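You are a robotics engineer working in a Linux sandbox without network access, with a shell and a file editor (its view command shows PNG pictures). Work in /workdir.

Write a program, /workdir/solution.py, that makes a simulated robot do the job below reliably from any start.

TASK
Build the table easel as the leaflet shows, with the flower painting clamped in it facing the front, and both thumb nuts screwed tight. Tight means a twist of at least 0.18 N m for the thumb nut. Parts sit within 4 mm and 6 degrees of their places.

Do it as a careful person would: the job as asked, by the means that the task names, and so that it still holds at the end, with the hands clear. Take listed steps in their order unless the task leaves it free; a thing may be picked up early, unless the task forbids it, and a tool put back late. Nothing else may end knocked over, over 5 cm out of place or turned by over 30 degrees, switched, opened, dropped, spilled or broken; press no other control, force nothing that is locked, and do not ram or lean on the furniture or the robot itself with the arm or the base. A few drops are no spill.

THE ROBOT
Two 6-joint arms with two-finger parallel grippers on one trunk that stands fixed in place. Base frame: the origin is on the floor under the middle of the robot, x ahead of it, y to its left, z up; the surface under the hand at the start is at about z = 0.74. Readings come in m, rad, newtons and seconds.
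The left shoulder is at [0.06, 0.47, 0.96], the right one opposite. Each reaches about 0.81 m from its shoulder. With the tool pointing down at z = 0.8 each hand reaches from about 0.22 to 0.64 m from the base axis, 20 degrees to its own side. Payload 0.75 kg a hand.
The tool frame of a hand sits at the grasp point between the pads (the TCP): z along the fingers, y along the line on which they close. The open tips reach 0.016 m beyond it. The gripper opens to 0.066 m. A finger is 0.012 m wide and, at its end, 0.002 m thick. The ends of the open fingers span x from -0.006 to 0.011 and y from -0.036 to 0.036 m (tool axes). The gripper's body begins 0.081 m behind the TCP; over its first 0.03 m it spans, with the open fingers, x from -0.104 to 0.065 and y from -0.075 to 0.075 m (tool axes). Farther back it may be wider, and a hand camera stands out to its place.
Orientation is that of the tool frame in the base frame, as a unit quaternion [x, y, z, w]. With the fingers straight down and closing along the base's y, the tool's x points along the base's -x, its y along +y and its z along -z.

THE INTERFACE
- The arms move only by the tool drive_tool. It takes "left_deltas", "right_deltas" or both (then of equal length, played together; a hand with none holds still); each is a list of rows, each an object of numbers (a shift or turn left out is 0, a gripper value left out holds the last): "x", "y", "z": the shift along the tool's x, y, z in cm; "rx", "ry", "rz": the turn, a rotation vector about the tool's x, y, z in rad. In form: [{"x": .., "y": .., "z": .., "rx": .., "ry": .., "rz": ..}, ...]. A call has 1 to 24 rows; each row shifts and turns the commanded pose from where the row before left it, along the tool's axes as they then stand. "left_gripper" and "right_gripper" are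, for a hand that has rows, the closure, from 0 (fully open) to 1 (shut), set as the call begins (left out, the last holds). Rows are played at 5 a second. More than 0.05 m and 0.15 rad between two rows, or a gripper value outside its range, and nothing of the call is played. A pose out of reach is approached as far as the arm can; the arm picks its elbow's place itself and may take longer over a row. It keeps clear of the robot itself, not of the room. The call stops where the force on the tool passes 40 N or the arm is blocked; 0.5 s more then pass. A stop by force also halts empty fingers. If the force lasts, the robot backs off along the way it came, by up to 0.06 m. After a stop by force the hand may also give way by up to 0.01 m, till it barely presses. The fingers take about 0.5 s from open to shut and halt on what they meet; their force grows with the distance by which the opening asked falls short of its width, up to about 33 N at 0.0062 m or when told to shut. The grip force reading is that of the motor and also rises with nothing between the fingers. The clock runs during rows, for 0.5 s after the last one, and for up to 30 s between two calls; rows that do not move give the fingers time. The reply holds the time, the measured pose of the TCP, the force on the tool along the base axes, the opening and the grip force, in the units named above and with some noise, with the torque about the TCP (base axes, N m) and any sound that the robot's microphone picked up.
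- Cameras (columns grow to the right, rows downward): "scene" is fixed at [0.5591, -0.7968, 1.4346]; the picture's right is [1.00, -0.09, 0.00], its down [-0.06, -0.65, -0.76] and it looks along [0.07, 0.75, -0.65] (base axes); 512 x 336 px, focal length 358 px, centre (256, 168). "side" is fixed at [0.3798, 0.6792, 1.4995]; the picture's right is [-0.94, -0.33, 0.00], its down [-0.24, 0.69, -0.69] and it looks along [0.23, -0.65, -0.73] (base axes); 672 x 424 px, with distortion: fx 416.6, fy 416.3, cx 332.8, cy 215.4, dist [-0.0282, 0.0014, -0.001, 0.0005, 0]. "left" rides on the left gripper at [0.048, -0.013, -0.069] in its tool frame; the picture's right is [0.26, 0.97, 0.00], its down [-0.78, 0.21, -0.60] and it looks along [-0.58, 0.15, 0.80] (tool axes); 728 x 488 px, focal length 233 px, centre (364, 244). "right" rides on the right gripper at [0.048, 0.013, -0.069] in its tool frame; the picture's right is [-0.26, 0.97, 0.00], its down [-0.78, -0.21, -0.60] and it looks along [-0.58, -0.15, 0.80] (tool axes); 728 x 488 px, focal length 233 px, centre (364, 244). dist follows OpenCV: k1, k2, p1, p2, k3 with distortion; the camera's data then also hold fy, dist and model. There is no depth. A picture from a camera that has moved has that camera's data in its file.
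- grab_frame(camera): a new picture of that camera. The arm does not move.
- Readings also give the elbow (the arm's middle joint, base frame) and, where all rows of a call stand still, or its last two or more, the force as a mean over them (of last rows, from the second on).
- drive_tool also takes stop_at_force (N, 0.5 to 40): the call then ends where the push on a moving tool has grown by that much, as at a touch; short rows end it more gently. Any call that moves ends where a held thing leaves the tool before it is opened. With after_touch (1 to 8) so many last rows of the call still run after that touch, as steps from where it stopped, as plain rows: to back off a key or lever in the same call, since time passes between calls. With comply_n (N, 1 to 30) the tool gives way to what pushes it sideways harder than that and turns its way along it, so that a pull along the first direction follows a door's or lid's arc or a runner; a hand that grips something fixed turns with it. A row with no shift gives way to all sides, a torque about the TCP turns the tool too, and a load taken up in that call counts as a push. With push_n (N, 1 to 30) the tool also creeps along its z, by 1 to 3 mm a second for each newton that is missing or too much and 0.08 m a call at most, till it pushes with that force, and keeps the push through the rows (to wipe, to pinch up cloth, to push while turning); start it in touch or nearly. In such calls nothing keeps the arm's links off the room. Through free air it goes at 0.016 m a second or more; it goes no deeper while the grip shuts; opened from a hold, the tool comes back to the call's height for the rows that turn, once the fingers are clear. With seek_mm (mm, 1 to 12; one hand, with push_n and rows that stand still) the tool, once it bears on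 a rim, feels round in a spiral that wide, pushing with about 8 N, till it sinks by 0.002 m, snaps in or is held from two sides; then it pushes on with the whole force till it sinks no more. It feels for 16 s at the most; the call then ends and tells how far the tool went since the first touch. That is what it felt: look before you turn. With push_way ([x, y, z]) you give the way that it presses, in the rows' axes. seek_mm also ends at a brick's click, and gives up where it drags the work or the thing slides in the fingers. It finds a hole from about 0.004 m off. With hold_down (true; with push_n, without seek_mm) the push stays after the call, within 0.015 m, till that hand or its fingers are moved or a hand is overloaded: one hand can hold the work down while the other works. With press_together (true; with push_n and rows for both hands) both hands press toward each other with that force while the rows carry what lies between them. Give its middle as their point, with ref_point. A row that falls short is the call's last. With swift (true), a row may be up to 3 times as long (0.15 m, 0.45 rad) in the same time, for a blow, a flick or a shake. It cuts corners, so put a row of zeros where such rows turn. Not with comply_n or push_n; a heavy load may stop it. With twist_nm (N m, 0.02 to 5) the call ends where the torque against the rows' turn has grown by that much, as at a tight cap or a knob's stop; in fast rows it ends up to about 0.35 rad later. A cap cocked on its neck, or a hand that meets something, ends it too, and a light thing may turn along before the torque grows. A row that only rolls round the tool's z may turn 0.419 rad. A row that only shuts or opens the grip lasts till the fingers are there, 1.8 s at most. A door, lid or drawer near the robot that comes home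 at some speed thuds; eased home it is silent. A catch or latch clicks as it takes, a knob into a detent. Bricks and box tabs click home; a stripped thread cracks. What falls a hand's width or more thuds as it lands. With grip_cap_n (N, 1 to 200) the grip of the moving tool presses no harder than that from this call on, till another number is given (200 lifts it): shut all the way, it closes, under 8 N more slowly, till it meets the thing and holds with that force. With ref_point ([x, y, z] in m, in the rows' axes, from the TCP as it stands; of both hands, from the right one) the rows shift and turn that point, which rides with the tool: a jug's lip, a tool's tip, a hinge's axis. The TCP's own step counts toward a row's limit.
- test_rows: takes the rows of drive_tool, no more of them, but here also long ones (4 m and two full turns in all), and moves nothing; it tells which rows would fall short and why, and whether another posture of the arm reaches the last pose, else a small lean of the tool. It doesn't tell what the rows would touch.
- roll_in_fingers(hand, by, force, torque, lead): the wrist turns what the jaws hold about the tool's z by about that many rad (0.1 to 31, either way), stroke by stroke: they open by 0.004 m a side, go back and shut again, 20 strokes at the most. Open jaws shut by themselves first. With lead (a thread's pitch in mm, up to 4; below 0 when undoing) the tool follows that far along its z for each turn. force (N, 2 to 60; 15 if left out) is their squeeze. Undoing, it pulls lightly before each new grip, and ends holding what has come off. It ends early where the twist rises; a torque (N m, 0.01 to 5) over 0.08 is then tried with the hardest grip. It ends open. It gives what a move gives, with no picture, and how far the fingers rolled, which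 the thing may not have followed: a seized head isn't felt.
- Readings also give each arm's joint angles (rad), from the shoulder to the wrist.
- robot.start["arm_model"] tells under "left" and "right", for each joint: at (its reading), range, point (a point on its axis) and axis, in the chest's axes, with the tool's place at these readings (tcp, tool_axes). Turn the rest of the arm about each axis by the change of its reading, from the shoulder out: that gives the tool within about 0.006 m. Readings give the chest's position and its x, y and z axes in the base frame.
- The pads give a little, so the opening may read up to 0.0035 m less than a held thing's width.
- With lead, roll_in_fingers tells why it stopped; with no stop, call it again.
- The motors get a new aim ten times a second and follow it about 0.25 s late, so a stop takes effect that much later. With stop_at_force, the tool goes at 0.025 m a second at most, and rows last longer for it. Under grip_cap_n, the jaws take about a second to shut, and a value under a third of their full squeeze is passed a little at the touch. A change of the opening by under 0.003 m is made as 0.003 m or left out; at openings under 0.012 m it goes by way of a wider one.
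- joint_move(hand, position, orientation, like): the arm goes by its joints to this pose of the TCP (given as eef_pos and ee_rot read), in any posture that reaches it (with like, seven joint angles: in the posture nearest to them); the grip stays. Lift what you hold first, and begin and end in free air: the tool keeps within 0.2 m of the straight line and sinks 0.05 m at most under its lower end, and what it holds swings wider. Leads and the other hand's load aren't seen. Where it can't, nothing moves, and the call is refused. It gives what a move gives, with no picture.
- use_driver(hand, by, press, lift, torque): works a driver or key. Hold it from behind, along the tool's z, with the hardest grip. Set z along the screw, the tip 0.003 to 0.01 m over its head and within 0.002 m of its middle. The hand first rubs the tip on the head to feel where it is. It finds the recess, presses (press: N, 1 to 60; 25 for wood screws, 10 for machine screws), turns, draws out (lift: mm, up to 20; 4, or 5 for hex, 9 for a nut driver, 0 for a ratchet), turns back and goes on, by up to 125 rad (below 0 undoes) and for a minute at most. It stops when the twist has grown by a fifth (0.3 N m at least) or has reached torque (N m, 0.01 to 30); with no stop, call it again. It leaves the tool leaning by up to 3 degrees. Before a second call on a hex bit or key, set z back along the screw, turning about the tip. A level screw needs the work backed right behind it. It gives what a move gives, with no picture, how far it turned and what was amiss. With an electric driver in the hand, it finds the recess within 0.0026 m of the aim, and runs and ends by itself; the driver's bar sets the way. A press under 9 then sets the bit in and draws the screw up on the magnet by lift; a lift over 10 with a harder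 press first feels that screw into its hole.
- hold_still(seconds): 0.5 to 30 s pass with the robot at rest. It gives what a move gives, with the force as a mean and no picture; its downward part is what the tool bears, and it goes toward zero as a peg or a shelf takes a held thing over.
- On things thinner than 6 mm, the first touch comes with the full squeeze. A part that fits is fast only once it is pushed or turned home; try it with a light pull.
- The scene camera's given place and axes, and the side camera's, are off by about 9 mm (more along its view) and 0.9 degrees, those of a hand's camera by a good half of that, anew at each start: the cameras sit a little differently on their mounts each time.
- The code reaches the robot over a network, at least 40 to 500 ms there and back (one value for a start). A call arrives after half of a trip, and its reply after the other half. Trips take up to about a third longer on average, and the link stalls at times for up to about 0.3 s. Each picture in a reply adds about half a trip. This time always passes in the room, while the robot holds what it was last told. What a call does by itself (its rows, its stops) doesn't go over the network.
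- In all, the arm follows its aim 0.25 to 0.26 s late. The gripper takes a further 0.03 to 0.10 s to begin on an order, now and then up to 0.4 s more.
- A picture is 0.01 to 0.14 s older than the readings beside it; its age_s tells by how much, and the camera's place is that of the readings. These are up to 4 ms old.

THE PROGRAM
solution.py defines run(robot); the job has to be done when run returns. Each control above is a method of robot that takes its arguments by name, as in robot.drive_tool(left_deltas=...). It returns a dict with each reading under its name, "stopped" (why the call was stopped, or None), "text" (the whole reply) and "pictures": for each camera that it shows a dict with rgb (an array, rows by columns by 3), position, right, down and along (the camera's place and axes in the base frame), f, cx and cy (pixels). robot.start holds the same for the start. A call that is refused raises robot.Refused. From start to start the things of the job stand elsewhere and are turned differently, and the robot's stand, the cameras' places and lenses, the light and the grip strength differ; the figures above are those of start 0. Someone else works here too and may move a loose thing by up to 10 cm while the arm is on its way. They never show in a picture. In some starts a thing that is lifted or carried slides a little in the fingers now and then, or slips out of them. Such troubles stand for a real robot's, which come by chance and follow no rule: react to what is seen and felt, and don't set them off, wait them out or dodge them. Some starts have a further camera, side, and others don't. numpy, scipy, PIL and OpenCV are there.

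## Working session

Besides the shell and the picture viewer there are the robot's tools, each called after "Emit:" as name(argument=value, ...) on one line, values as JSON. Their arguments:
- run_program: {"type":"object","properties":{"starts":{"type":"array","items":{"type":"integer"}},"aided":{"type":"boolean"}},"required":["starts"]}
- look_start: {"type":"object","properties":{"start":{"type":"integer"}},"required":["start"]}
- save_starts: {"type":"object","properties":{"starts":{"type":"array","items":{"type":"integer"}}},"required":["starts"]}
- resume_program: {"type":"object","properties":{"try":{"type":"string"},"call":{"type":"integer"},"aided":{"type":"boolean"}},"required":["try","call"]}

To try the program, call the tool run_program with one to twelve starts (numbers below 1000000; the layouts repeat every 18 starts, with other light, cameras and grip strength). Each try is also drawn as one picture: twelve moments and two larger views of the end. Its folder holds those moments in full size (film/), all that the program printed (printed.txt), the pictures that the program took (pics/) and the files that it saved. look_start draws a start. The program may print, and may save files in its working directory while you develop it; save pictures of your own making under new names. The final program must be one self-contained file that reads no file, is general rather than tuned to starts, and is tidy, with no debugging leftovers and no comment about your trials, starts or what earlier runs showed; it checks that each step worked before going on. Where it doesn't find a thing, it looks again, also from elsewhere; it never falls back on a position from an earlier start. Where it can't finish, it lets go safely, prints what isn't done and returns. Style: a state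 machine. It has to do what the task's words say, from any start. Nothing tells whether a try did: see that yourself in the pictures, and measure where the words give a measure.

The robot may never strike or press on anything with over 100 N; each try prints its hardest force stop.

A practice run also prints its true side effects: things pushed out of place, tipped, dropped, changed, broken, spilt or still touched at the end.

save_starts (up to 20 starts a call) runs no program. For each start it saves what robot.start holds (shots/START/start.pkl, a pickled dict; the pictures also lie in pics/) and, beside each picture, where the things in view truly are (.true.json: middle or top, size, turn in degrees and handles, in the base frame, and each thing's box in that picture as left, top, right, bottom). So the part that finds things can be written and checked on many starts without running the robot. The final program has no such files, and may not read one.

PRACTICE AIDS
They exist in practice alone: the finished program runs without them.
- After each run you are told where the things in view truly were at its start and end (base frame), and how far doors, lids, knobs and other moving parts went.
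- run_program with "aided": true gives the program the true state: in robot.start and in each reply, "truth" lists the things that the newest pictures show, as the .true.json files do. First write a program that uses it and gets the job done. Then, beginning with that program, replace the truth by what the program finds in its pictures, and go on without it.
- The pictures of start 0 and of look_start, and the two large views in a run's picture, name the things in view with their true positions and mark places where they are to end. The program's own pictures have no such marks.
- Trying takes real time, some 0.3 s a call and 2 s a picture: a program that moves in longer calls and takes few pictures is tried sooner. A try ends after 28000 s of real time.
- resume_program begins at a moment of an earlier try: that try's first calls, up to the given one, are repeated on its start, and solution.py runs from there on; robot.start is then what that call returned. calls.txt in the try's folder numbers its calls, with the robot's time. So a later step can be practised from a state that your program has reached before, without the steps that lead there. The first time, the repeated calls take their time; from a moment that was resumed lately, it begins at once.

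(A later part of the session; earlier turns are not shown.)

```bash
cd /workdir && cat src/k_place.py
```

```text
# ---------------------------------------------------------------- states: from the table to the easel

SEARCH = (0, 0, 1.2, -1.2, 1.2j, -1.2j, 1.2 + 1.2j, -1.2 - 1.2j, 1.2 - 1.2j, -1.2 + 1.2j, 2.4, -2.4)  # in gates


class Placing(Hands):
    """States that work on self.part with self.arm; each names the state that follows."""

    def way_in(self, part, side):
        """The part's poses from home to where it hovers, clear of everything."""
        length = part.out if part.lodged else part.fit.way + HOVER + 10 * MM
        return [self.world.place(part, side, out) for out in np.linspace(part.fit.seat, length, int(length / 0.02) + 2)]

    def mouths(self, part):
        """Where the part first meets the easel."""
        points = [(0, 0, 0)] if self.side else [(0, y * MM, 0) for y in (-SPAN, SPAN)]
        return apply(self.world.place(part, self.side, part.fit.mouth), points)

    def blindness(self, part):
        """A cost for ways on which the hand's own camera misses the mouths, or sees only the head of a pin.

        After trouble, chance varies the choice.
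        """
        hover = self.way_in(part, self.side)[-1]

        def cost(arm, tools):
            cameras = tools[:, :, -1] @ arm.mount
            end_on = ramp(unit(cameras[..., :3, 3] - hover[:3, 3]) @ hover[:3, 2], np.cos(23 * DEG), np.cos(12 * DEG))
            local = (self.mouths(part) - cameras[..., None, :3, 3]) @ cameras[..., :3, :3]
            pixels, depth = arm.lens.project(local)
            unseen = 1 - np.mean(arm.lens.inside(pixels, 20) & (depth > 0), axis=-1)
            chance = 0.7 * self.troubles * self.dice.random((len(tools), 1))
            return 1.5 * unseen + 2 * end_on * (part in self.world.pins) + chance
        return cost

    def direct_plan(self, part):
        for leans in ((0,), part.leans):
            cost, best = plan(self.arms, part, self.way_in(part, self.side), leans, self.blindness(part))
            if cost < 5 or len(part.leans) == 1:
                break
        return cost, best

    def stopovers(self, part):
        """Places to put the part down, and about what it costs to bring it home from each.

        A nut that has turned over is righted by way of its side, onto which it tips the last few degrees by itself.
        """
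        rest = turn(Y, 102 * DEG) if part in self.world.nuts and part.T[2, 2] < -0.4 else part.rests[0]
        places = resting_places(self.world, part, rest, np.random.default_rng([self.troubles, self.regrasps]))
        places = np.vstack([places, [part.origin]]) if part is self.arm.held else places
        return places, linking_costs(places, self.arms, part, self.way_in(part, self.side), False)

    def stopover_plan(self, part):
        """A plan to move the part to a place from which one grasp brings it home."""
        places, onward = self.stopovers(part)
        hither = linking_costs(places, self.arms, part, line(part.T, Z * LIFT, LIFT), True, part.leans)
        best = np.inf, None
        for k in np.argsort(onward + hither)[:6]:
            if onward[k] + hither[k] < best[0] - 1:
                cost, option = plan(self.arms, part, line(places[k], Z * LIFT, LIFT), part.leans)
                best = min(best, (cost + onward[k], option), key=lambda b: b[0])
        return best

    def spot(self):
        """Look at the part from nearby before going for it."""
        part, radius = self.part, self.part.radius()
        self.park(self.arm.other)
        views = self.look_down(self.arm, part.middle(), 0.5 * radius, 0.12 + radius, 2, but=[part])
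        before = part.T  # dev
        part.last = part.middle()
        part.sure = search(part, views, self.world, around(part.last, 0.03), part.T, 0.5)
        log('spot', part.name, part.worth, part.sure and (part.middle() - part.last) / MM, part.sure and np.arccos(np.clip(part.T[:3, 2] @ before[:3, 2], -1, 1)) / DEG)  # dev
        snap('spot', views, self.world, 2, at=part.last, half=100 if radius < 0.05 else 200)  # dev
        self.views = views
        return 'choose'

    def take(self):
        arm, part = self.arm, self.part
        part.sure = False
        self.park(arm.other)
        self.reach(arm, part, self.grasp, 2)
        self.shut(arm, part, self.grasp, grip_cap_n=10 if self.grasp.lean else NO_CAP)
        if part.lodged:
            home = self.world.place(part, self.side, part.out)
            self.twist = max(part.alike, key=lambda twist: np.trace(inv(home @ twist) @ part.T))
            part.lodged, self.engaged, self.second, self.aside = False, True, False, np.eye(4)
            return 'insert'
        part.origin = part.T
        arm.slide(shifted(arm.T, Z * LIFT), 4 * MM)
        if self.grasp.lean:
            arm.set_jaws(0, grip_cap_n=NO_CAP)
            part.T = part.T @ self.grasp.T @ inv(self.grasp.seated)
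            arm.hold(None)
            arm.hold(part)
        if len(part.alike) <= 2:
            views = [arm.view()]
            if self.find_in_fingers(arm, views) < 0.4:
                toward = unit(arm.other.chain.shoulder - part.middle()) + 0.6 * Z
                view = self.look(arm.other, part.corners(), 0.28, toward, 0.6, but=[part], floor=TABLE_Z + 0.1)
                self.find_in_fingers(arm, views + [view] * bool(view))
                snap('held', views + [view] * bool(view), self.world, 2)  # dev
            self.check_hold()
        higher = arm.straight(arm.T, shifted(arm.T, Z * LIFT), 6 * MM)
        if higher is not None and arm.clearance(arm.q, other=False, swing=SWING / 2)[0] < 3 * MM:
            arm.follow(higher)
        return 'set_down' if self.stopover else 'carry'

    def check_hold(self):
        if not self.firm(self.arm):
            raise Trouble(f'the {self.part.name} has slid to the very tips of the fingers')

    def best_rest(self):
        """The tool's way up from where the held part is best put down, and the grasp with which it will lie there.

        If the part droops, what it is put on may level it.
        """
        arm, part, options, checked = self.arm, self.part, [], []
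        (places, onward), now, aloft = self.stopovers(part), inv(arm.grip), part.T
        for T in (now, pose(apply(now, PADS), self.grasp.seated[:3, :3]) @ pose(-PADS)):
            held, droop = Grasp(T, arm.opening), norm(gap(T, now)[3:]) * 2 * part.radius()
            costs = costs_at(places, arm, part, held) + np.minimum(onward, 20) + droop / LIFT
            options += [(costs[k], places[k], held, droop) for k in np.argsort(costs)[:40]]
        for bound, place, held, droop in sorted(options, key=lambda o: o[0]):
            if len(checked) == 12 or any(cost < bound + 1.5 for cost, _, _ in checked):
                break
            tools, costs = ways_to(arm, part, line(place, Z * (LIFT + droop), 10 * MM), [held.T])
            cost, twist = roomiest(arm, part, held, tools[0], costs[0], False)
            if twist is not None:
                part.T = place
                cost += min(plan(self.arms, part, self.way_in(part, self.side))[0], 20) + droop / LIFT
                part.T = aloft
                checked.append((cost, tools[0, twist], held))
                log('rest', mm(place), bound, cost, droop / MM)  # dev
        if not checked:
            raise Trouble(f'there is no place to put the {part.name} down')
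        return min(checked, key=lambda c: c[0])[1:]

    def set_down(self):
        """Put the held part where a new grasp can bring it home."""
        arm, part, (tools, held) = self.arm, self.part, self.best_rest()
        log('set down', part.name, mm(tools[0] @ inv(held.T)))  # dev
        self.regrasps += 1
        self.park(arm.other)
        arm.travel(arm.chain.solve(tools[-1])[0])
        arm.grip, goal = inv(held.T), tools[0]
        arm.slide(shifted(goal, Z * 4 * MM), 5 * MM)
        arm.settle(shifted(goal, Z * 4 * MM), (2, 1.5))
        arm.slide(shifted(goal, -Z * 1.5 * MM), 2 * MM, False)
        self.let_go(arm, part)
        return 'choose'

    def carry(self):
        arm, part, world = self.arm, self.part, self.world
        self.park(arm.other)
        view, before, match = arm.other.view(), world.base.T, 1.0
        if shown(view, world.base, world) > 0.5:
            match = refit(world.base, [view], world, (4, 4, 2, 0.5, 0.5, 2), True)
        log('glance', match, (world.base.T - before)[:3, 3] / MM)  # dev
        moved, world.base.T = norm((world.base.T - before)[:2, 3]) > 10 * MM, before
        if match < 0.4 or moved:
            self.note_easel(arm.other)
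            self.park(arm.other)
        held = Grasp(inv(arm.grip), arm.opening)
        tools, costs = ways_to(arm, part, self.way_in(part, self.side), [held.T])
        _, k = roomiest(arm, part, held, tools[0], (costs + self.blindness(part)(arm, tools))[0], False)
        if k is None:
            raise Trouble(f'the {part.name} cannot be brought home as it lies in the fingers')
        self.twist, self.aside = part.alike[k], np.eye(4)
        log('carry', _, k, arm.chain.solve(tools[0, k, -1])[0] / DEG)  # dev
        outs = part.fit.way + HOVER + np.arange(10, 61, 10) * MM
        Q, margin = arm.chain.solve(np.array([self.tool_for(out) for out in outs]))
        room = arm.clearance(Q, other=False, enough=12 * MM, swing=SWING)
        Q = Q[:1 + np.cumprod((margin[1:] > 0.03) & (np.diff(room) > -0.2 * MM) & (room[:-1] < 12 * MM)).sum()]
        log('raised', len(Q))  # dev
        arm.travel(Q[-1])
        arm.claim = list(arm.chain.solve(tools[0, k])[0]) + list(Q[1::2])
        mouth = min(self.mouths(part), key=lambda p: norm(p - arm.other.chain.shoulder))
        self.second = self.second_eye(arm, mouth, world.place(part, self.side)[:3, 2])
        arm.claim = []
        return 'align'

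    def note_easel(self, arm):
        """Find the easel anew. If it has jumped, someone else has moved it, and its home has gone along."""
        step = self.find_easel(arm)
        if norm(self.world.base.T[:3, 3] - apply(inv(step), self.world.base.T[:3, 3])) > 20 * MM:
            self.world.home = step @ self.world.home

    def tool_for(self, out):
        return self.world.place(self.part, self.side, out) @ self.aside @ self.twist @ inv(self.arm.grip)

    def offset(self):
        """How far the held part is from its line, and how far out along it, in the axes of its place."""
        home = self.world.place(self.part, self.side) @ self.twist
        out = (self.part.T[:3, 3] - home[:3, 3]) @ home[:3, 2]
        there = self.world.place(self.part, self.side, out) @ self.aside
        d = gap(inv(there) @ self.part.T @ inv(self.twist), np.eye(4))
        d[2] = out
        return d

    def both_views(self):
        return [self.arm.view()] + ([self.arm.other.view()] if self.second else [])

    def see(self, doubt=1.0):
        views = self.both_views()
        shares = self.watch(self.arm, views, doubt)
        log('see', self.offset() / UNITS, ' '.join('%s%d/%d' % (b.name[:2], 100 * s, n) for b, (s, n) in shares.items() if n), round(self.arm.opening / MM, 1))  # dev
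        snap('see', views, self.world, 3, at=self.part.T[:3, 3] if self.side else self.mouths(self.part).mean(0), half=110 if self.side else 240)  # dev
        if shares.pop(self.part)[0] < 0.15:
            raise Trouble(f'the {self.part.name} does not show in the fingers')
        if overall(shares) < 0.3:
            raise Trouble('the easel is not where it was')
        return self.offset()

    def advance(self, step, free=False):
        """One short step along the way in. The joints stay loaded, which keeps the next step true.

        A soft arm that meets resistance veers off its line, so the step after such a one is aimed against that.
        """
        arm, before = self.arm, self.offset()[2]
        self.counter = capped(self.counter, 0 if free else abs(step) / 2)
        arm.follow([arm.chain.solve(shifted(self.tool_for(before - step), self.counter))[0]], False, ease=False)
        if 'blocked' in (arm.halt or ''):
            raise Trouble(f'the {arm.side} arm is blocked')
        d = self.offset()
        if not arm.halt and (free or (before - d[2]) / step > 0.7):
            arm.lead.learn(*arm.lesson)
            self.counter = self.counter / 2
        else:
            veer = self.world.place(self.part, self.side)[:3, :2] @ d[:2]
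            self.counter = self.counter - (veer - capped(veer, 0.6 * MM))
        log('  in', round((before - step) / MM, 1), d / UNITS, self.arm.force, self.counter / MM)  # dev
        return d

    def check_way(self):
        """A part that has swivelled in the fingers gives the hand another way home, which must still be free."""
        arm, fit = self.arm, self.part.fit
        Q, margin = arm.chain.solve(np.array([self.tool_for(out) for out in np.linspace(fit.seat, fit.way, 10)]))
        room = arm.clearance(Q, load=False, other=False).min()
        log('  way', margin.min(), room / MM)  # dev
        if margin.min() < -0.06 or room < -5 * MM:
            raise Trouble(f'the {self.part.name} has turned too far in the fingers')

    def align(self):
        hover = self.part.fit.way + HOVER
        if self.see(2.0)[2] > hover + 15 * MM:
            self.arm.slide(self.tool_for(hover + 5 * MM))
        self.check_hold()
        for _ in range(3):
            place = self.world.place(self.part, self.side, hover)
            self.arm.settle(self.tool_for(hover), (1.5, 1.5, 2, 1, 1, 1.5), place)
            if norm((self.offset() - self.see(1.5))[:3]) < 0.7 * MM:
                break
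        return 'enter'

    def run_up(self):
        """Come up to the mouth in short steps. Says whether the run ends on the line."""
        fit, d = self.part.fit, self.offset()
        for _ in range(30):
            if d[2] > fit.mouth + 1.7 * MM:
                d = self.advance(np.clip((d[2] - fit.mouth) / 3, 2 * MM, 6 * MM), True)
        return norm(d[:2]) < fit.gate

    def push_in(self):
        """Push on from the mouth. Says whether the part is seen to be in, and square."""
        fit, push, stalls, out = self.part.fit, 2 * MM, 0, self.offset()[2]
        for _ in range(12):
            before, out = out, self.advance(push)[2]
            stalls = stalls + 1 if before - out < 0.4 * MM and push >= min(fit.push, 6 * MM) else 0
            push = min(push + 2 * MM * (before - out < push / 2), fit.push)
            if out < fit.mouth - fit.depth - 0.5 * MM or stalls > 1:
                break
        d = self.see()
        return d[2] < fit.mouth - fit.depth + 0.5 * MM and (self.side or abs(d[3]) < 2.5 * DEG)

    def enter(self):
        """Bring the part into the mouth. After a miss aim beside it, first along the second eye's line of sight."""
        part, eye, misses = self.part, self.arm.other.T @ self.arm.other.mount, 0
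        sight = complex(*unit(apply(inv(self.world.place(part, self.side, part.fit.mouth)), eye[:3, 3])[:2]))
        for run in range(30):
            self.check_way()
            self.engaged = True
            if self.run_up():
                if self.push_in():
                    return 'insert'
                misses += 1
                if misses == len(SEARCH):
                    break
                aside = SEARCH[misses] * sight * part.fit.gate
                self.aside = pose([aside.real, aside.imag, 0])
            self.arm.slide(self.tool_for(part.fit.mouth + HOVER + 2 * MM), free=False)
            if run % 3 == 2:
                self.see()
        raise Trouble(f'the {part.name} does not enter')

    def insert(self):
        """Push the guided part home. Where it binds, ease it back and rock it a little."""
        fit, left = self.part.fit, self.offset()[2] - self.part.fit.seat
        push, stalls, seen, binds, stride, mouths = 3 * MM, 0, left, 0, 13 * fit.depth, self.mouths(self.part)
        if self.part in self.world.pins:
            self.arm.set_jaws(0, grip_cap_n=6)  # a pin that is held hard binds in its hole
            stride = 3 * MM  # one that binds pushes the easel away, which shows only in pictures
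        for _ in range(150):
            before, left = left, self.advance(min(push, left + 3 * MM))[2] - fit.seat
            stalls = stalls + 1 if before - left < 0.4 * MM and (push >= fit.push or left < 2 * MM) else 0
            push = min(push + 2 * MM, fit.push if before - left < push / 2 else min(fit.push, 6 * MM))
            if seen - left > stride and left > 2 * MM or seen > 6 * MM > left or stalls == 2 and left > 2 * MM:
                seen = left = self.see()[2] - fit.seat
            if norm((self.mouths(self.part) - mouths).mean(0)) > 7 * MM:
                break
            if stalls > 2 and left > fit.near and binds < 4:
                self.advance(-3 * MM)
                rock = 1j ** binds * np.array([0.7 * MM, 1j * DEG])
                self.aside = pose([rock[0].real, rock[0].imag, 0], rot([rock[1].real, rock[1].imag, 0]))
                push, stalls, binds, left = 3 * MM, 0, binds + 1, self.offset()[2] - fit.seat
            elif left < -1 * MM or stalls > 2:
                break
        self.arm.follow([self.arm.q], False)
        self.counter = np.zeros(3)
        if left > fit.near + 0.5 * MM and self.side:  # a wedged bar is taken anew instead: it would lift the uprights
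            raise Trouble(f'the {self.part.name} sticks {left / MM:.0f} mm short of its place')
        return 'release'

    def withdraw(self):
        """Draw the held part back out along its way in."""
        fit, pull, self.aside = self.part.fit, 6 * MM, np.eye(4)
        self.watch(self.arm, self.both_views(), 2.0)
        out = self.offset()[2]
        for _ in range(60):
            if out > fit.way + HOVER:
                self.engaged = False
                return
            before, out = out, self.advance(-pull)[2]
            pull = 6 * MM if out - before > 2 * MM else min(pull + 2 * MM, fit.push + 4 * MM)
        raise Trouble(f'the {self.part.name} does not come back out')

    def release(self):
        self.let_go(self.arm, self.part)
        return 'check'

    def check(self):
        """See whether the part has come home, has lodged on its way, or is gone."""
        part, world, self.engaged = self.part, self.world, False
        part.built, part.side, part.twist, part.out = True, self.side, self.twist, part.fit.seat
        world.rebuild()

        def home():
            limits = [3, 3, part.fit.near / MM, 4, 4, 4]
            return match > 0.45 and np.all(np.abs(error - [0, 0, part.fit.seat / MM, 0, 0, 0]) < limits)

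        views = self.both_views()
        match, error = self.locate(part, views)
        snap('check', views, world, 3, at=part.middle(), half=110 if self.side else 240)  # dev
        if not home() or part is world.painting:  # nothing guides the painting sideways, so it gets the better look
            world.rebuild()
            views, results = self.face(part), []
            for part.out in np.arange(part.fit.seat, part.fit.mouth + 1 * MM, 5 * MM):
                world.rebuild()
                results.append((*self.locate(part, views), part.T))
                if results[-1][0] > 0.7:
                    break
            match, error, part.T = max(results, key=lambda r: r[0])
            part.out = part.fit.seat
            snap('recheck', views, world, 2)  # dev
        if home():
            self.steps.pop(0)
            self.troubles = self.lost = self.regrasps = 0
        elif match > 0.45:
            part.built, part.lodged, part.sure, part.out = False, True, True, max(error[2] * MM, part.fit.seat + 1 * MM)
        else:
            part.lose()
        self.park(self.arm.other)
        self.park(self.arm)
        if not home():
            raise Trouble(f'the {part.name} is not in its place')
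        return 'choose'

    def face(self, part):
        """Views of a built part from the front left and the front right."""
        views, front = [], -self.world.base.T[:3, 0]
        for arm in sorted(self.arms, key=lambda arm: arm is not self.arm):
            self.park(arm.other)
            aside = self.world.base.T[:3, 1] * np.sign(arm.chain.shoulder[1])
            toward = front + 0.6 * aside + Z * (0.1 if part in self.world.pins else 0.6)
            spot = part.middle() + 0.008 * front
            views.append(self.look(arm, spot, 0.14 + part.radius(), toward, 0.4, but=[part], floor=TABLE_Z + 0.06))
        if not any(views):
            raise Trouble(f'no camera gets a view of the {part.name}')
        return [view for view in views if view]
```

```bash
cd /workdir && for s in 324 329; do echo == $s; n=$(grep -n "TROUBLE" runs/059_start$s/log.txt | head -1 | cut -d: -f1); sed -n "$((n-45)),$((n+40))p" runs/059_start$s/log.txt | cut -c1-190; done
```

```text
== 324
[479] == choose5 t=976
[479] plan painting left 9.9 7.94 -8 [  0.  80. 105.] [ 0.   0.7 -0.7  1.   0.1  0.1  0.1 -0.7 -0.7]
[479] == take5 t=976
[482]   confirm [0.0, 0.9]
[482] reach painting 0.9 [ 0.5 -2.5  0.1] [ 1.3 -3.  -2.3 -0.5  0.2 -0. ]
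[490]   confirm [0.0, 0.8]
[490] reach painting 0.8 [-0.3  0.4  0.7] [ 0.6  0.5  4.8 -0.  -0.5 -0.1]
[496] at grasp [-0.4 -0.5  0.3 -0.3 -0.3  0. ]
[497] shut 15.6 9.6
[500] hold [0.63, 0.74] 156 [-2.4 -1.2 -1.   6.5  9.3  0.2]
[501] == carry5 t=1016
[502] glance 0.64 [ 0.1 -0.3  0.2]
[502] carry 1.92 0 [-36.6  20.3  95.8 -56.4  19.7  74.6]
[502] raised 4
[509] == align5 t=1048
[511] hold [0.77, 0.77] 132 [-1.6  0.3  0.4 -4.8  0.3  0.2]
[511] see [ 7.8  0.6 56.9  0.7 -2.7  4. ] ba52/233 le88/353 up86/158 up88/215 st75/13 pa76/117 14.0
[516] hold [0.83, 0.76] 140 [ 2.6 -0.3 -1.9  0.5 -0.3  0.2]
[516] see [-2.   1.6 17.2 -0.7 -0.1 -0.3] ba61/256 le71/204 up66/71 up44/6 st64/11 pa83/189 14.0
[524] hold [0.87, 0.82] 197 [ 0.1 -0.1 -1.5 -0.  -0.5 -0.1]
[524] see [-1.8 -0.9 18.4 -0.3  0.1 -0.3] ba62/255 le78/239 up64/76 up33/6 st60/12 pa87/195 14.0
[532] hold [0.87, 0.83] 197 [ 0.3 -0.1  0.3  0.3 -0.2  0.1]
[532] see [-2.   1.5 15.7  0.1  0.4 -0.2] ba62/259 le73/190 up71/75 up44/6 st64/11 pa87/196 14.0
[533] == enter5 t=1071
[533]   way 0.25 0.92
[534]   in 13.7 [-1.8 -1.6 15.4 -0.4  0.  -0.1] [-0.2 -0.7  0.6] [0. 0. 0.]
[535]   in 13.4 [-2.1 -0.1 11.4  0.   0.2  0. ] [-6.7  1.5  0.2] [0. 0. 0.]
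[536]   way 0.25 0.92
[537]   in 12.6 [-1.  -0.6 14.3 -0.1 -0.1 -0. ] [-2.  -1.1  1.1] [0. 0. 0.]
[538]   in 12.3 [-0.4  0.1 12.4  0.2 -0.   0. ] [-3.6  2.2 -0.3] [0. 0. 0.]
[539]   in 10.4 [-0.4 -0.8 11.2 -0.1 -0.1 -0. ] [-1.2 -0.8  0.3] [0.  0.3 0. ]
[540]   in 9.2 [-0.5 -0.5 10.6 -0.1 -0.  -0.1] [-2.6 -1.1  1.5] [0.  0.4 0. ]
[541]   in 6.6 [-0.3 -0.5  7.3 -0.1 -0.1  0.2] [-0.8 -1.5  1.5] [0.  0.2 0. ]
[543] see [-2.1 -0.6  7.2  0.1 -0.1 -0.9] ba61/262 le76/160 up77/82 up50/13 st68/13 pa84/119 14.0
[543] == insert5 t=1082
[544]   in 4.2 [-1.7 -0.1  4.6  0.2 -0.1 -0.6] [-2.4 -1.1  1.2] [0.  0.1 0. ]
[546] see [-1.6 -0.3  4.4  0.3 -0.1 -0.4] ba63/266 le77/250 up75/80 up65/17 st81/13 pa84/124 14.0
[547]   in -0.6 [-1.6 -0.1  0.2 -0.   0.2 -0.2] [-2.7 -0.7  2.5] [0.  0.1 0. ]
[548]   in -3.0 [-1.2 -1.3  0.7 -0.4  0.4 -0.2] [-2.1  0.   4.1] [0.4 1.2 0. ]
[549]   in -3.0 [-1.1 -1.4  0.7 -0.4  0.3 -0.3] [-2.4 -1.   4.2] [0.7 2.3 0. ]
[550]   in -3.0 [-0.9 -1.5  0.7 -0.5  0.3 -0.2] [-1.2 -1.3  5.2] [0.7 2.9 0. ]
[551] == release5 t=1091
[553] == check5 t=1095
[555] locate painting 0 0.87 125 [-2.3  6.3  0.7 -0.6  0.2 -1.6]
[565] locate painting 0 0.93 309 [ 0.3  6.9  0.5  0.  -1.5 -0.9]
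[566] TROUBLE the painting is not in its place
[566] == recover5 t=1131
[569] sight [0.69, 0.69, 0.69]
[569] easel [564.   13.3 739.9  -0.1  -0.3  23.4] [-0.5 -0.1 -0.2 -0.2 -0.  -0.2]
[570] == choose5 t=1139
[570] == see_pin5 t=1139
[576] sight [0.77]
[576] pin 1 right 0.86 0.25 [-8.8 -9.5  0.6] ([1.8], ([0.561, 0.006], -67.0))
[579] == choose5 t=1175
[579] == see_pin5 t=1175
[582] sight [0.64, 0.64, 0.63]
[582] pin -1 right 0.84 0.0 [-10.4 -10.9   0.5] ([0.6], ([0.561, 0.006], -67.0))
[584] == choose5 t=1192
[584] plan painting left 2.3 inf 0 [  0.  80. 105.] [-0.  -0.   1.  -0.9 -0.4 -0.   0.4 -0.9  0. ]
[584] == take5 t=1192
[588]   confirm [0.0, 0.91]
[588] reach painting 0.91 [-0.2 -0.6 -0.7] [ 0.7 -0.9  1.5 -1.1  1.  -0. ]
[590]   confirm [0.0, 0.82]
[590] reach painting 0.82 [-0.2  0.3 -0.1] [-0.1 -0.2 -0.4  0.   0.3 -0. ]
[593] at grasp [-0.6 -0.3  0.2 -0.1  0.1 -0.5]
[594] shut 14.0 32.7
[594] == insert5 t=1210
[595]   in -2.8 [-0.1 -0.9 -0.2 -0.4  0.1 -0. ] [-3.1  2.5  2. ] [-0.1  0.3 -0. ]
[596]   in -3.0 [ 0.4 -1.  -0.4 -0.3  0.   0. ] [ 0.3 -1.2  3.8] [-0.4  0.6 -0. ]
[597]   in -3.0 [ 0.5 -1.  -0.3 -0.4 -0.   0.1] [ 1.3 -0.9  3.6] [-0.8  0.9 -0. ]
[598] == release5 t=1214
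[600] == check5 t=1218
[601] locate painting 0 0.84 116 [-0.   1.1 -0.2 -0.4  0.1  0.5]
[609] locate painting 0 0.93 222 [ 1.   0.6  0.1 -0.2 -1.4 -0.3]
[610] == choose6 t=1247
[610] == spot6 t=1247
[614] spot clamp 1.04 [ 0.  -0.1 -0.4] 0.87
[615] == choose6 t=1256
[615] plan clamp left 1.33 inf 0 [-7.5 15.  11. ] [-0.  -0.7  0.7 -1.   0.  -0.  -0.  -0.7 -0.7]
[615] == take6 t=1256
[619]   confirm [0.0, 0.98]
[619] reach clamp 0.98 [-0.1 -0.3  0.1] [-0.1 -0.5  0.1 -0.1  0.6 -0.2]
[621]   confirm [0.0, 0.92]
[621] reach clamp 0.92 [-0.1  0.  -0.1] [-1.1  0.6 -0.6  0.1  0.1 -0.2]
[622] at grasp [-0.4  0.3 -0.3 -0.   0.3  0.1]
[623] shut 49.9 32.7
== 329
[435]   in -3.0 [ 0.2 -1.1  0.5 -0.4 -0.1 -0.1] [-1.   0.3  4.1] [-0.6  1.1  0. ]
[436]   in -3.0 [ 0.4 -1.   0.8 -0.6 -0.2 -0.1] [ 0.  -0.7  2.9] [-1.   1.5  0. ]
[437] == release4 t=819
[439] == check4 t=822
[441] locate ledge 0 0.75 332 [-0.1 -1.  -0.2  0.2  2.8 -0. ]
[446] == choose5 t=837
[446] == spot5 t=837
[450] spot painting 1.04 [ 0.2 -0.1  0. ] 0.27
[451] == choose5 t=846
[451] plan painting left 0.46 inf 0 [  0.   0. 105.] [-0.  -1.   0.3 -1.   0.  -0.   0.  -0.3 -1. ]
[451] == take5 t=846
[456]   confirm [0.0, 0.98]
[456] reach painting 0.98 [-0.6  1.3 -1.8] [ 0.2  0.9 -2.5 -0.1  0.5  0.4]
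[458]   confirm [0.0, 0.91]
[458] reach painting 0.91 [ 0.   1.2 -0.4] [ 0.6  0.3 -0.4 -0.2 -0.3  0. ]
[465] at grasp [-0.2  0.1  0.8 -0.  -0.   0. ]
[466] shut 14.0 33.3
[468] hold [0.98] 179 [ 0.6  0.4 -0.4  0.1  0.3  0. ]
[469] == carry5 t=882
[470] glance 0.62 [-4.7 -0.1  0.2]
[470] carry 0.41 0 [ -41.    38.6   49.2   -4.4   77.9 -152.1]
[470] raised 4
[476] == align5 t=904
[478] see [ 2.7  0.7 58.6  0.8  0.2  0.7] ba64/248 le79/334 up62/5 up75/180 pa90/186 14.0
[483] see [ 3.5 -0.1 20.9  0.  -0.5  0. ] ba69/256 le65/166 up81/51 pa90/223 14.0
[491] hold [0.82, 0.79] 249 [-0.3  0.2  0.3 -0.2  0.2 -0.1]
[491] see [-0.6  0.3 12.  -0.1  0.2  0.3] ba71/259 le57/143 up74/60 pa81/249 14.0
[499] hold [0.92, 0.88] 219 [-0.5 -0.1 -0.3  0.3 -0.1  0.1]
[499] see [ 0.2  1.5 17.8  0.1 -0.2 -0.2] ba68/259 le62/165 up67/58 pa91/231 14.0
[500] == enter5 t=926
[500]   way 0.33 7.46
[501]   in 15.8 [ 0.2  0.1 17.4 -0.3 -0.2 -0.2] [0.  0.4 0.4] [0. 0. 0.]
[502]   in 15.4 [-0.2  0.4 16.1 -0.1 -0.1 -0.2] [-3.8  4.2 -1.7] [0. 0. 0.]
[503]   in 14.1 [-0.5  0.5 14.7 -0.   0.  -0.1] [-5.1  4.8 -0.9] [0. 0. 0.]
[504]   in 12.7 [-1.3  1.3 10.1  0.5  0.1 -0. ] [-3.5  3.6 -0.8] [0. 0. 0.]
[505]   in 8.1 [-0.7 -0.7  8.3  0.1  0.  -0. ] [ 2.6 -3.3 -0.5] [0. 0. 0.]
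[506]   in 6.3 [-0.2  0.5  4.  -0.  -0.3  0.1] [-2.5  1.9 -1.5] [0. 0. 0.]
[508] see [ 1.2  0.9  3.6  0.  -1.  -0. ] ba72/259 le68/166 up60/62 pa78/182 14.0
[508] == insert5 t=933
[509]   in 0.6 [ 0.3  0.   2.6  0.   0.3 -0. ] [-5.6  3.8 -1.4] [0. 0. 0.]
[510]   in -2.4 [ 0.1 -1.3 -1.1 -0.1 -0.1 -0.1] [-2.1  0.8 -0.6] [0. 0. 0.]
[511] == release5 t=937
[513] == check5 t=941
[515] locate painting 0 0.85 221 [ 0.5 -1.8 -3.7  0.6 -0.5 -0.2]
[525] locate painting 0 0.79 214 [ 0.1 -3.   0.4  0.2 -2.   0.2]
[526] TROUBLE the painting is not in its place
[526] == recover5 t=976
[529] sight [0.69, 0.69, 0.69]
[529] easel [525.9  84.5 739.6   0.2  -0.2  21.5] [-0.   0.1 -0.  -0.   0.   0.1]
[530] == choose5 t=983
[530] == see_pin5 t=983
[536] sight [0.64, 0.65, 0.64]
[536] pin 1 right 0.82 0.0 [-9.4 -9.5  0.3] ([0.8], ([0.524, 0.079], -69.0))
[539] == choose5 t=1018
[539] == see_pin5 t=1018
[542] sight [0.55, 0.54, 0.55]
[542] pin -1 right 0.68 0.0 [-10.3 -10.2  -0.6] ([0.8], ([0.524, 0.079], -69.0))
[544] == choose5 t=1037
[544] plan painting left 1.0 inf 0 [  0.   0. 105.] [ 0.3 -0.9  0.3 -0.9 -0.4 -0.1  0.1 -0.2 -1. ]
[544] == take5 t=1037
[548]   confirm [0.0, 0.67, 0.61]
[548] reach painting 0.67 [ 2.   0.4 -1.5] [ 2.   0.4 -3.6 -0.1 -0.1 -0.4]
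[550]   confirm [0.0, 0.71, 0.69]
[550] reach painting 0.71 [-1.3  0.7 -0.9] [-0.9  1.3 -0.6 -0.3  0.8  0.2]
[556] at grasp [-0.4  0.5 -0.3  0.   0.2 -0.1]
[557] shut 14.2 33.2
[557] == insert5 t=1060
[558]   in -3.0 [-1.9 -1.8 -2.5 -0.2 -0.2 -0. ] [ 4.5 -4.5  0.8] [0.9 1.8 0. ]
[559] == release5 t=1062
[561] == check5 t=1067
[562] locate painting 0 0.53 200 [ 1.5 -0.  20.6 -0.1  1.   0.3]
[570] locate painting 0 0.78 245 [ 0.4 -0.3  0.7 -0.2 -1.9 -0.7]
[571] == choose6 t=1094
[571] == spot6 t=1094
[575] spot clamp 1.02 [-0.3 -0.   0.1] 0.11
[576] == choose6 t=1104
[576] plan clamp left 1.36 inf 0 [-7.5 45.  11. ] [ 0.   0.9 -0.5  1.  -0.   0.  -0.  -0.5 -0.9]
[576] == take6 t=1104
[579]   confirm [0.0, 0.98]
[579] reach clamp 0.98 [ 1.  -0.2 -0.1] [ 0.9 -1.2  0.1 -0.5  0.   0.2]
[581]   confirm [0.0, 0.97]
[581] reach clamp 0.97 [-0.2 -0.2 -0.1] [ 0.1  0.1  0.   0.1 -0.2 -0.2]
[584] at grasp [ 0.5  0.3  0.2 -0.   0.1 -0.1]
[585] shut 50.0 32.9
[587] hold [0.76] 195 [-0.2  0.4 -0.2 -0.3 -0.1 -0.1]
[588] == carry6 t=1121
```

```bash
cd /workdir && cat src/f_parts.py
```

```text
# ---------------------------------------------------------------- the kit (mm; x to the back, y to the left, z up)

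SPAN = 60  # from the easel's middle to each upright
FOOT = 8.2  # the height of a socket's floor


def slotted(x, half_length, z, hole, middle=0):
    """A bar along y with a rectangular hole for each upright."""
    near, far = max(x[0], middle - hole[0]), middle + hole[0]
    inner, outer = SPAN - hole[1], SPAN + hole[1]
    sides = [box(part, (-half_length, half_length), z) for part in ((x[0], near), (far, x[1])) if part[0] < part[1]]
    return sides + [box((near, far), y, z) for y in ((-half_length, -outer), (-inner, inner), (outer, half_length))]


BEAM = Shape(slotted((-20, 20), 100, (21, 51), (7.15, 11.15)))
BASE = Shape([box((-75, 65), (-100, 100), (0, 21)), *BEAM.solids])
UPRIGHT = Shape([stack([(0, 5.04, 9.04), (3, 6.84, 10.84), (225.3, 6.84, 10.84), (232, 3.44, 7.34)]),
                 rod([(232, 2.8), (253.5, 2.8), (255, 1.6)], STEEL),
                 rod([(-6.86, 2.9), (6.86, 2.9)], HOLE, (0, 67), axis=0)])
PIN = Shape([rod([(0, 1.5), (2.5, 2.6), (18, 2.6)], STEEL), rod([(18, 6.5), (32.4, 6.5), (34, 5.3)], RED)], 0.5 * MM)
LEDGE = Shape(slotted((-33, 18), 105, (0, 14), (7.45, 11.45)) + slotted((-6, 18), 105, (14, 26), (7.45, 11.45))
              + [box((-33, -24.5), (-105, 105), (14, 26))])
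PAINTING = Shape([box((-7.5, 7.5), (-85, 85), (0, 120), WHITE)])
CLAMP = Shape(slotted((-33, 18), 83, (6, 18), (7.4, 11.4)) + slotted((-5.8, 18), 83, (0, 6), (7.4, 11.4))
              + [box((-33, -28.2), (-83, 83), (0, 6))])
RAIL = Shape([box((-11, 11), (-83, 83), (0, 14))]
             + [rod([(-0.02, 3.3), (14.02, 3.3)], HOLE, (0, s * SPAN)) for s in (-1, 1)])
NUT = Shape([rod([(0, 12.7), (1.5, 14.3), (14.3, 14.3), (17, 11.7)], KNOB, sides=32),
             rod([(-0.02, 3), (1, 3)], HOLE)], 0.5 * MM)
UPRIGHT_BOARD = Shape([box((-100, 100), (-140, 140), (0, 8), BOARD), box((-85, -45), (25, 135), (8, 28))]
                      + [box((-15, 95), (y - 5, y + 5), (8, 16)) for y in (-70, 90)])
RAIL_BOARD = Shape([box((-122, 122), (-115, 115), (0, 8), BOARD)]
                   + [box((x - 4, x + 4), (y - 8, y + 8), (8, 26)) for x in (92.5, 117.5) for y in (-60, 60)])
IN_HOLDER = pose(np.array([105, 0, 8]) * MM)  # the painting on the rail board

PLAY = {UPRIGHT: (0.2, 0.2, 0.2, 0.3, 0.3, 0.5), PIN: (0.5, 0.5, 1, 1.5, 1.5, 0.5),
        LEDGE: (0.3, 0.3, 0.7, 0.5, 1.5, 0.3), PAINTING: (1, 2, 0.7, 0.5, 1, 0.5),
        CLAMP: (0.25, 0.25, 1, 0.5, 1.5, 0.3), RAIL: (0.25, 0.25, 0.3, 0.3, 1, 0.3),
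        NUT: (0.5, 0.5, 0.7, 1, 1, 0.5)}  # of each built part in its place, in mm and degrees
FLAT, ON_FRONT, ON_SIDE, OVERTURNED = np.eye(4), turn(Y, np.pi / 2), turn(X, np.pi / 2), turn(Y, np.pi)


def spins(count):
    return [turn(Z, 2 * np.pi * k / count) for k in range(count)]


def grips(points, closing, width, middle=0, axis=1):
    """Places for the fingers; one is the poorer the farther it lies from the middle of the part's long axis."""
    return [(point, closing, width, abs(point[axis] - middle) / 60) for point in points]


class Fit:
    """How a part goes home, in mm.

    Short of home by way it is clear of everything, at mouth it must be within gate of its line, and once it is depth
    farther in it is guided. The hand's aim may lead it by push. It cannot be pushed farther than to seat,
    and may be let go once it is near that.
    """

    def __init__(self, way, mouth, depth, gate, push, seat=0, near=2.5):
        self.way, self.mouth, self.depth, self.gate, self.push = np.array([way, mouth, depth, gate, push]) * MM
        self.seat, self.near = seat * MM, near * MM


class Part(Body):
    """A thing of the job: what it looks like, how it can lie, where it can be held and which turns leave it alike.

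    Once built it sits on a side of the easel, still out from home, and twisted by one of those turns.
    A loose part may be sure (just seen from nearby), lodged (stuck on its way home) or lost (last is where it was).
    """

    def __init__(self, name, shape, material, rests, grips=(), alike=spins(1), fit=None):
        super().__init__(name, shape)
        self.material, self.rests, self.grips, self.alike = material, rests, grips, np.array(alike)
        self.leans = (0,) if len(alike) > 2 else (0, -4, 4, -8, 8, -12, 12, -16, 16)
        self.halves = 1 if shape in (RAIL, PAINTING) else 2
        self.fit, self.built, self.side, self.out, self.twist = fit, False, 0, 0.0, np.eye(4)
        self.play = PLAY.get(shape)
        self.sure, self.lodged, self.last, self.origin, self.hunches, self.seen = False, False, None, None, [], -np.inf

    def lose(self):
        self.last = self.last if self.T is None else self.middle()
        self.T, self.built, self.sure, self.lodged, self.hunches = None, False, False, False, []

    def radius(self):
        return norm(self.shape.high - self.shape.low) / 2


class World:
    def __init__(self):
        self.base = Part('base', BASE, WOOD, [FLAT], grips([(0, y, 38) for y in (-84, -35, 0, 35, 84)], X, 40))
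        self.boards = [Part('upright board', UPRIGHT_BOARD, BOARD, [FLAT]),
                       Part('rail board', RAIL_BOARD, BOARD, [FLAT])]
        holds = [hold for closing, width in ((Y, 22), (X, 14))
                 for hold in grips([(0, 0, z) for z in (110, 130, 150, 170)], closing, width, 120, 2)]
        self.uprights = [Part('upright', UPRIGHT, WOOD, [ON_FRONT, ON_SIDE], holds, spins(2), Fit(43, 43, 5, 1.2, 12))
                         for _ in range(2)]
        self.pins = [Part('stop pin', PIN, RED, [ON_FRONT, FLAT, OVERTURNED], grips([(0, 0, 27)], Y, 13), spins(36),
                          Fit(18, 18, 3, 1.0, 3, near=8)) for _ in range(2)]
        holds = grips([(-7.5, y, 14) for y in (-92, -84, -72, -60, 0, 60, 72, 84, 92)], X, 51)
        self.ledge = Part('ledge', LEDGE, WOOD, [FLAT], holds, fit=Fit(182.5, 159.5, 8, 2.5, 8))
        holds = grips([(0, y, 105) for y in (0, 25, -25, 38, -38, 80, -80)], X, 15)
        self.painting = Part('painting', PAINTING, WHITE, [FLAT], holds, fit=Fit(12, 12, 4, 2.0, 5))
        holds = grips([(-7.5, y, 11) for y in range(-75, 76, 15)], X, 51)
        self.clamp = Part('clamp', CLAMP, WOOD, [FLAT], holds, fit=Fit(54.5, 31.5, 8, 2.5, 8))
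        holds = grips([(0, y, 10) for y in range(-75, 76, 15)], X, 22)
        self.rail = Part('head rail', RAIL, WOOD, [FLAT], holds, spins(2), Fit(23, 23, 4, 1.3, 6))
        holds = grips([(0, 0, 11), (0, 0, 6)], Y, 28.4, 11, 2)
        self.nuts = [Part('thumb nut', NUT, KNOB, [FLAT, ON_FRONT], holds, spins(36), Fit(9, 9, 1, 1.0, 3, seat=6.2))
                     for _ in range(2)]
        self.parts = [self.base, self.painting, self.boards[0], self.ledge, self.clamp, *self.uprights, self.rail,
                      self.boards[1], *self.pins, *self.nuts]
        self.home = None  # the base's pose at the start
        self.edge = None  # the x of the table's near edge

    def worktop(self):
        """Corners of the part of the table that the kit takes up."""
        return np.vstack([apply(self.home, BASE.corners)] + [b.corners() for b in self.boards if b.T is not None])

    def table(self):
        return AREA[..., 0] > self.edge + 0.01

    def easel(self):
        return [self.base] + [p for p in self.parts if p.built]

    def rebuild(self):
        """Put the built parts where the base's pose says."""
        for part in sorted(self.easel()[1:], key=lambda p: p not in self.uprights):
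            part.T = None if self.base.T is None else self.place(part, part.side, part.out) @ part.twist

    def easel_slacks(self, doubt, unsure=None):
        """The easel may shift on the table, its frame may lean in the sockets, and each part has play in its place."""
        base, easel, lean = self.base, self.easel(), np.eye(4)
        flat = pose([*base.T[:2, 3], TABLE_Z], about(2, heading(base.T[:3, 0])))
        slacks = [Slack(easel, (2 * doubt, 2 * doubt, 1.5, 0.3, 0.3, doubt), anchor=flat)]
        if self.ledge.built:
            frame = self.between_uprights(20)
            lean = frame @ inv(base.T @ pose(Z * (FOOT + 20) * MM))
            slacks.append(Slack(easel[1:], (0.2, 0.2, 0.2, 0.6, 0.6, 0.5), frame, inv(lean) @ easel[1].T))
        for part in easel[1:]:
            play = (1.5, 1.5, 5, 2, 2, 2) if part is unsure else part.play
            if part in self.uprights and self.clamp.built:
                play = (0.1, 0.1, 0.2, 0.05, 0.15, 0.5)
            home = self.place(part, part.side, part.out) @ part.twist
            slacks.append(Slack([part], play, part.T @ inv(part.twist), lean @ home if part in self.uprights else home))
        return slacks

    def known(self):
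        return [p for p in self.parts if p.T is not None]

    def overlaps(self, part):
        """Whether the part's middle lies within another thing."""
        return any(p.shape.distance(apply(inv(p.T), [part.middle()]))[0] < -1 * MM
                   for p in self.known() if p is not part)

    def room(self, part, T):
        """The least distance from a part at pose T to the loose things."""
        return min((min(p.shape.distance(apply(inv(p.T) @ T, part.shape.hull)).min(),
                        part.shape.distance(apply(inv(T) @ p.T, p.shape.hull)).min())
                    for p in self.known() if p is not part and not p.built), default=1.0)

    def floor(self, points, but):
        """The height of what lies under some points."""
        above = points.mean(0) + 10 * Z
        below = [p for p in self.known() if p is not but and p.T[2, 3] < TABLE_Z + 0.04]
        return max(TABLE_Z, above[2] - cast(below, above, unit(points - above))[0].min())

    def lay(self, part, xy, R):
        """Set a part's pose to rest, turned by R, with its middle over xy."""
        part.T = pose(R=R)
        part.T = shifted(part.T, np.r_[xy, 0] - part.middle())
        long = np.linalg.svd(part.shape.corners - part.shape.corners.mean(0))[2][0]
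        line = part.middle() + np.linspace(-0.4, 0.4, 41)[:, None] * (R @ long) * np.ptp(part.shape.corners @ long)
        floor = TABLE_Z if part is self.base or part in self.boards else self.floor(line, part)
        part.T = shifted(part.T, Z * (floor - part.corners()[:, 2].min()))

    def between_uprights(self, height):
        """The frame midway between the uprights, so many mm above their feet."""
        a, b = sorted((apply(u.T, Z * height * MM) for u in self.uprights), key=lambda p: p @ self.base.T[:3, 1])
        y = unit(b - a)
        x = unit(np.cross(y, sum(u.T[:3, 2] for u in self.uprights)))
        return pose((a + b) / 2, np.column_stack([x, y, np.cross(x, y)]))

    def upright_at(self, side):
        """The pose of the built upright on one side (1 left, -1 right), with its x to the back."""
        T = max((u.T for u in self.uprights if u.built), key=lambda T: side * T[:3, 3] @ self.base.T[:3, 1])
        return T @ turn(Z, np.pi * (T[:3, 0] @ self.base.T[:3, 0] < 0))

    def place(self, part, side, out=0.0):
        """A part's pose when it is still out (in m) short of home on its way in."""
        if part in self.uprights:
            return self.base.T @ pose(np.array([0, side * SPAN, FOOT]) * MM + Z * out)
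        if part in self.pins:
            return self.upright_at(side) @ pose(np.array([11, 0, 67]) * MM - X * out, about(1, -np.pi / 2))
        if part in self.nuts:
            return self.upright_at(side) @ pose(Z * (246 * MM + out))
        if part is self.painting:
            high = out / MM  # it comes from the front, and its foot slides down the uprights into the channel
            back, tilt = 0.5 * ramp(high, 3, 9) - 2 * max(high - 19, 0) - 14.4, 0.7 + 1.8 * ramp(high, 0, 8)
            return self.between_uprights(86.6 + high) @ pose(X * back * MM, about(1, -tilt * DEG))
        return self.between_uprights({self.ledge: 72.5, self.clamp: 200.5, self.rail: 232}[part] + out / MM)
```

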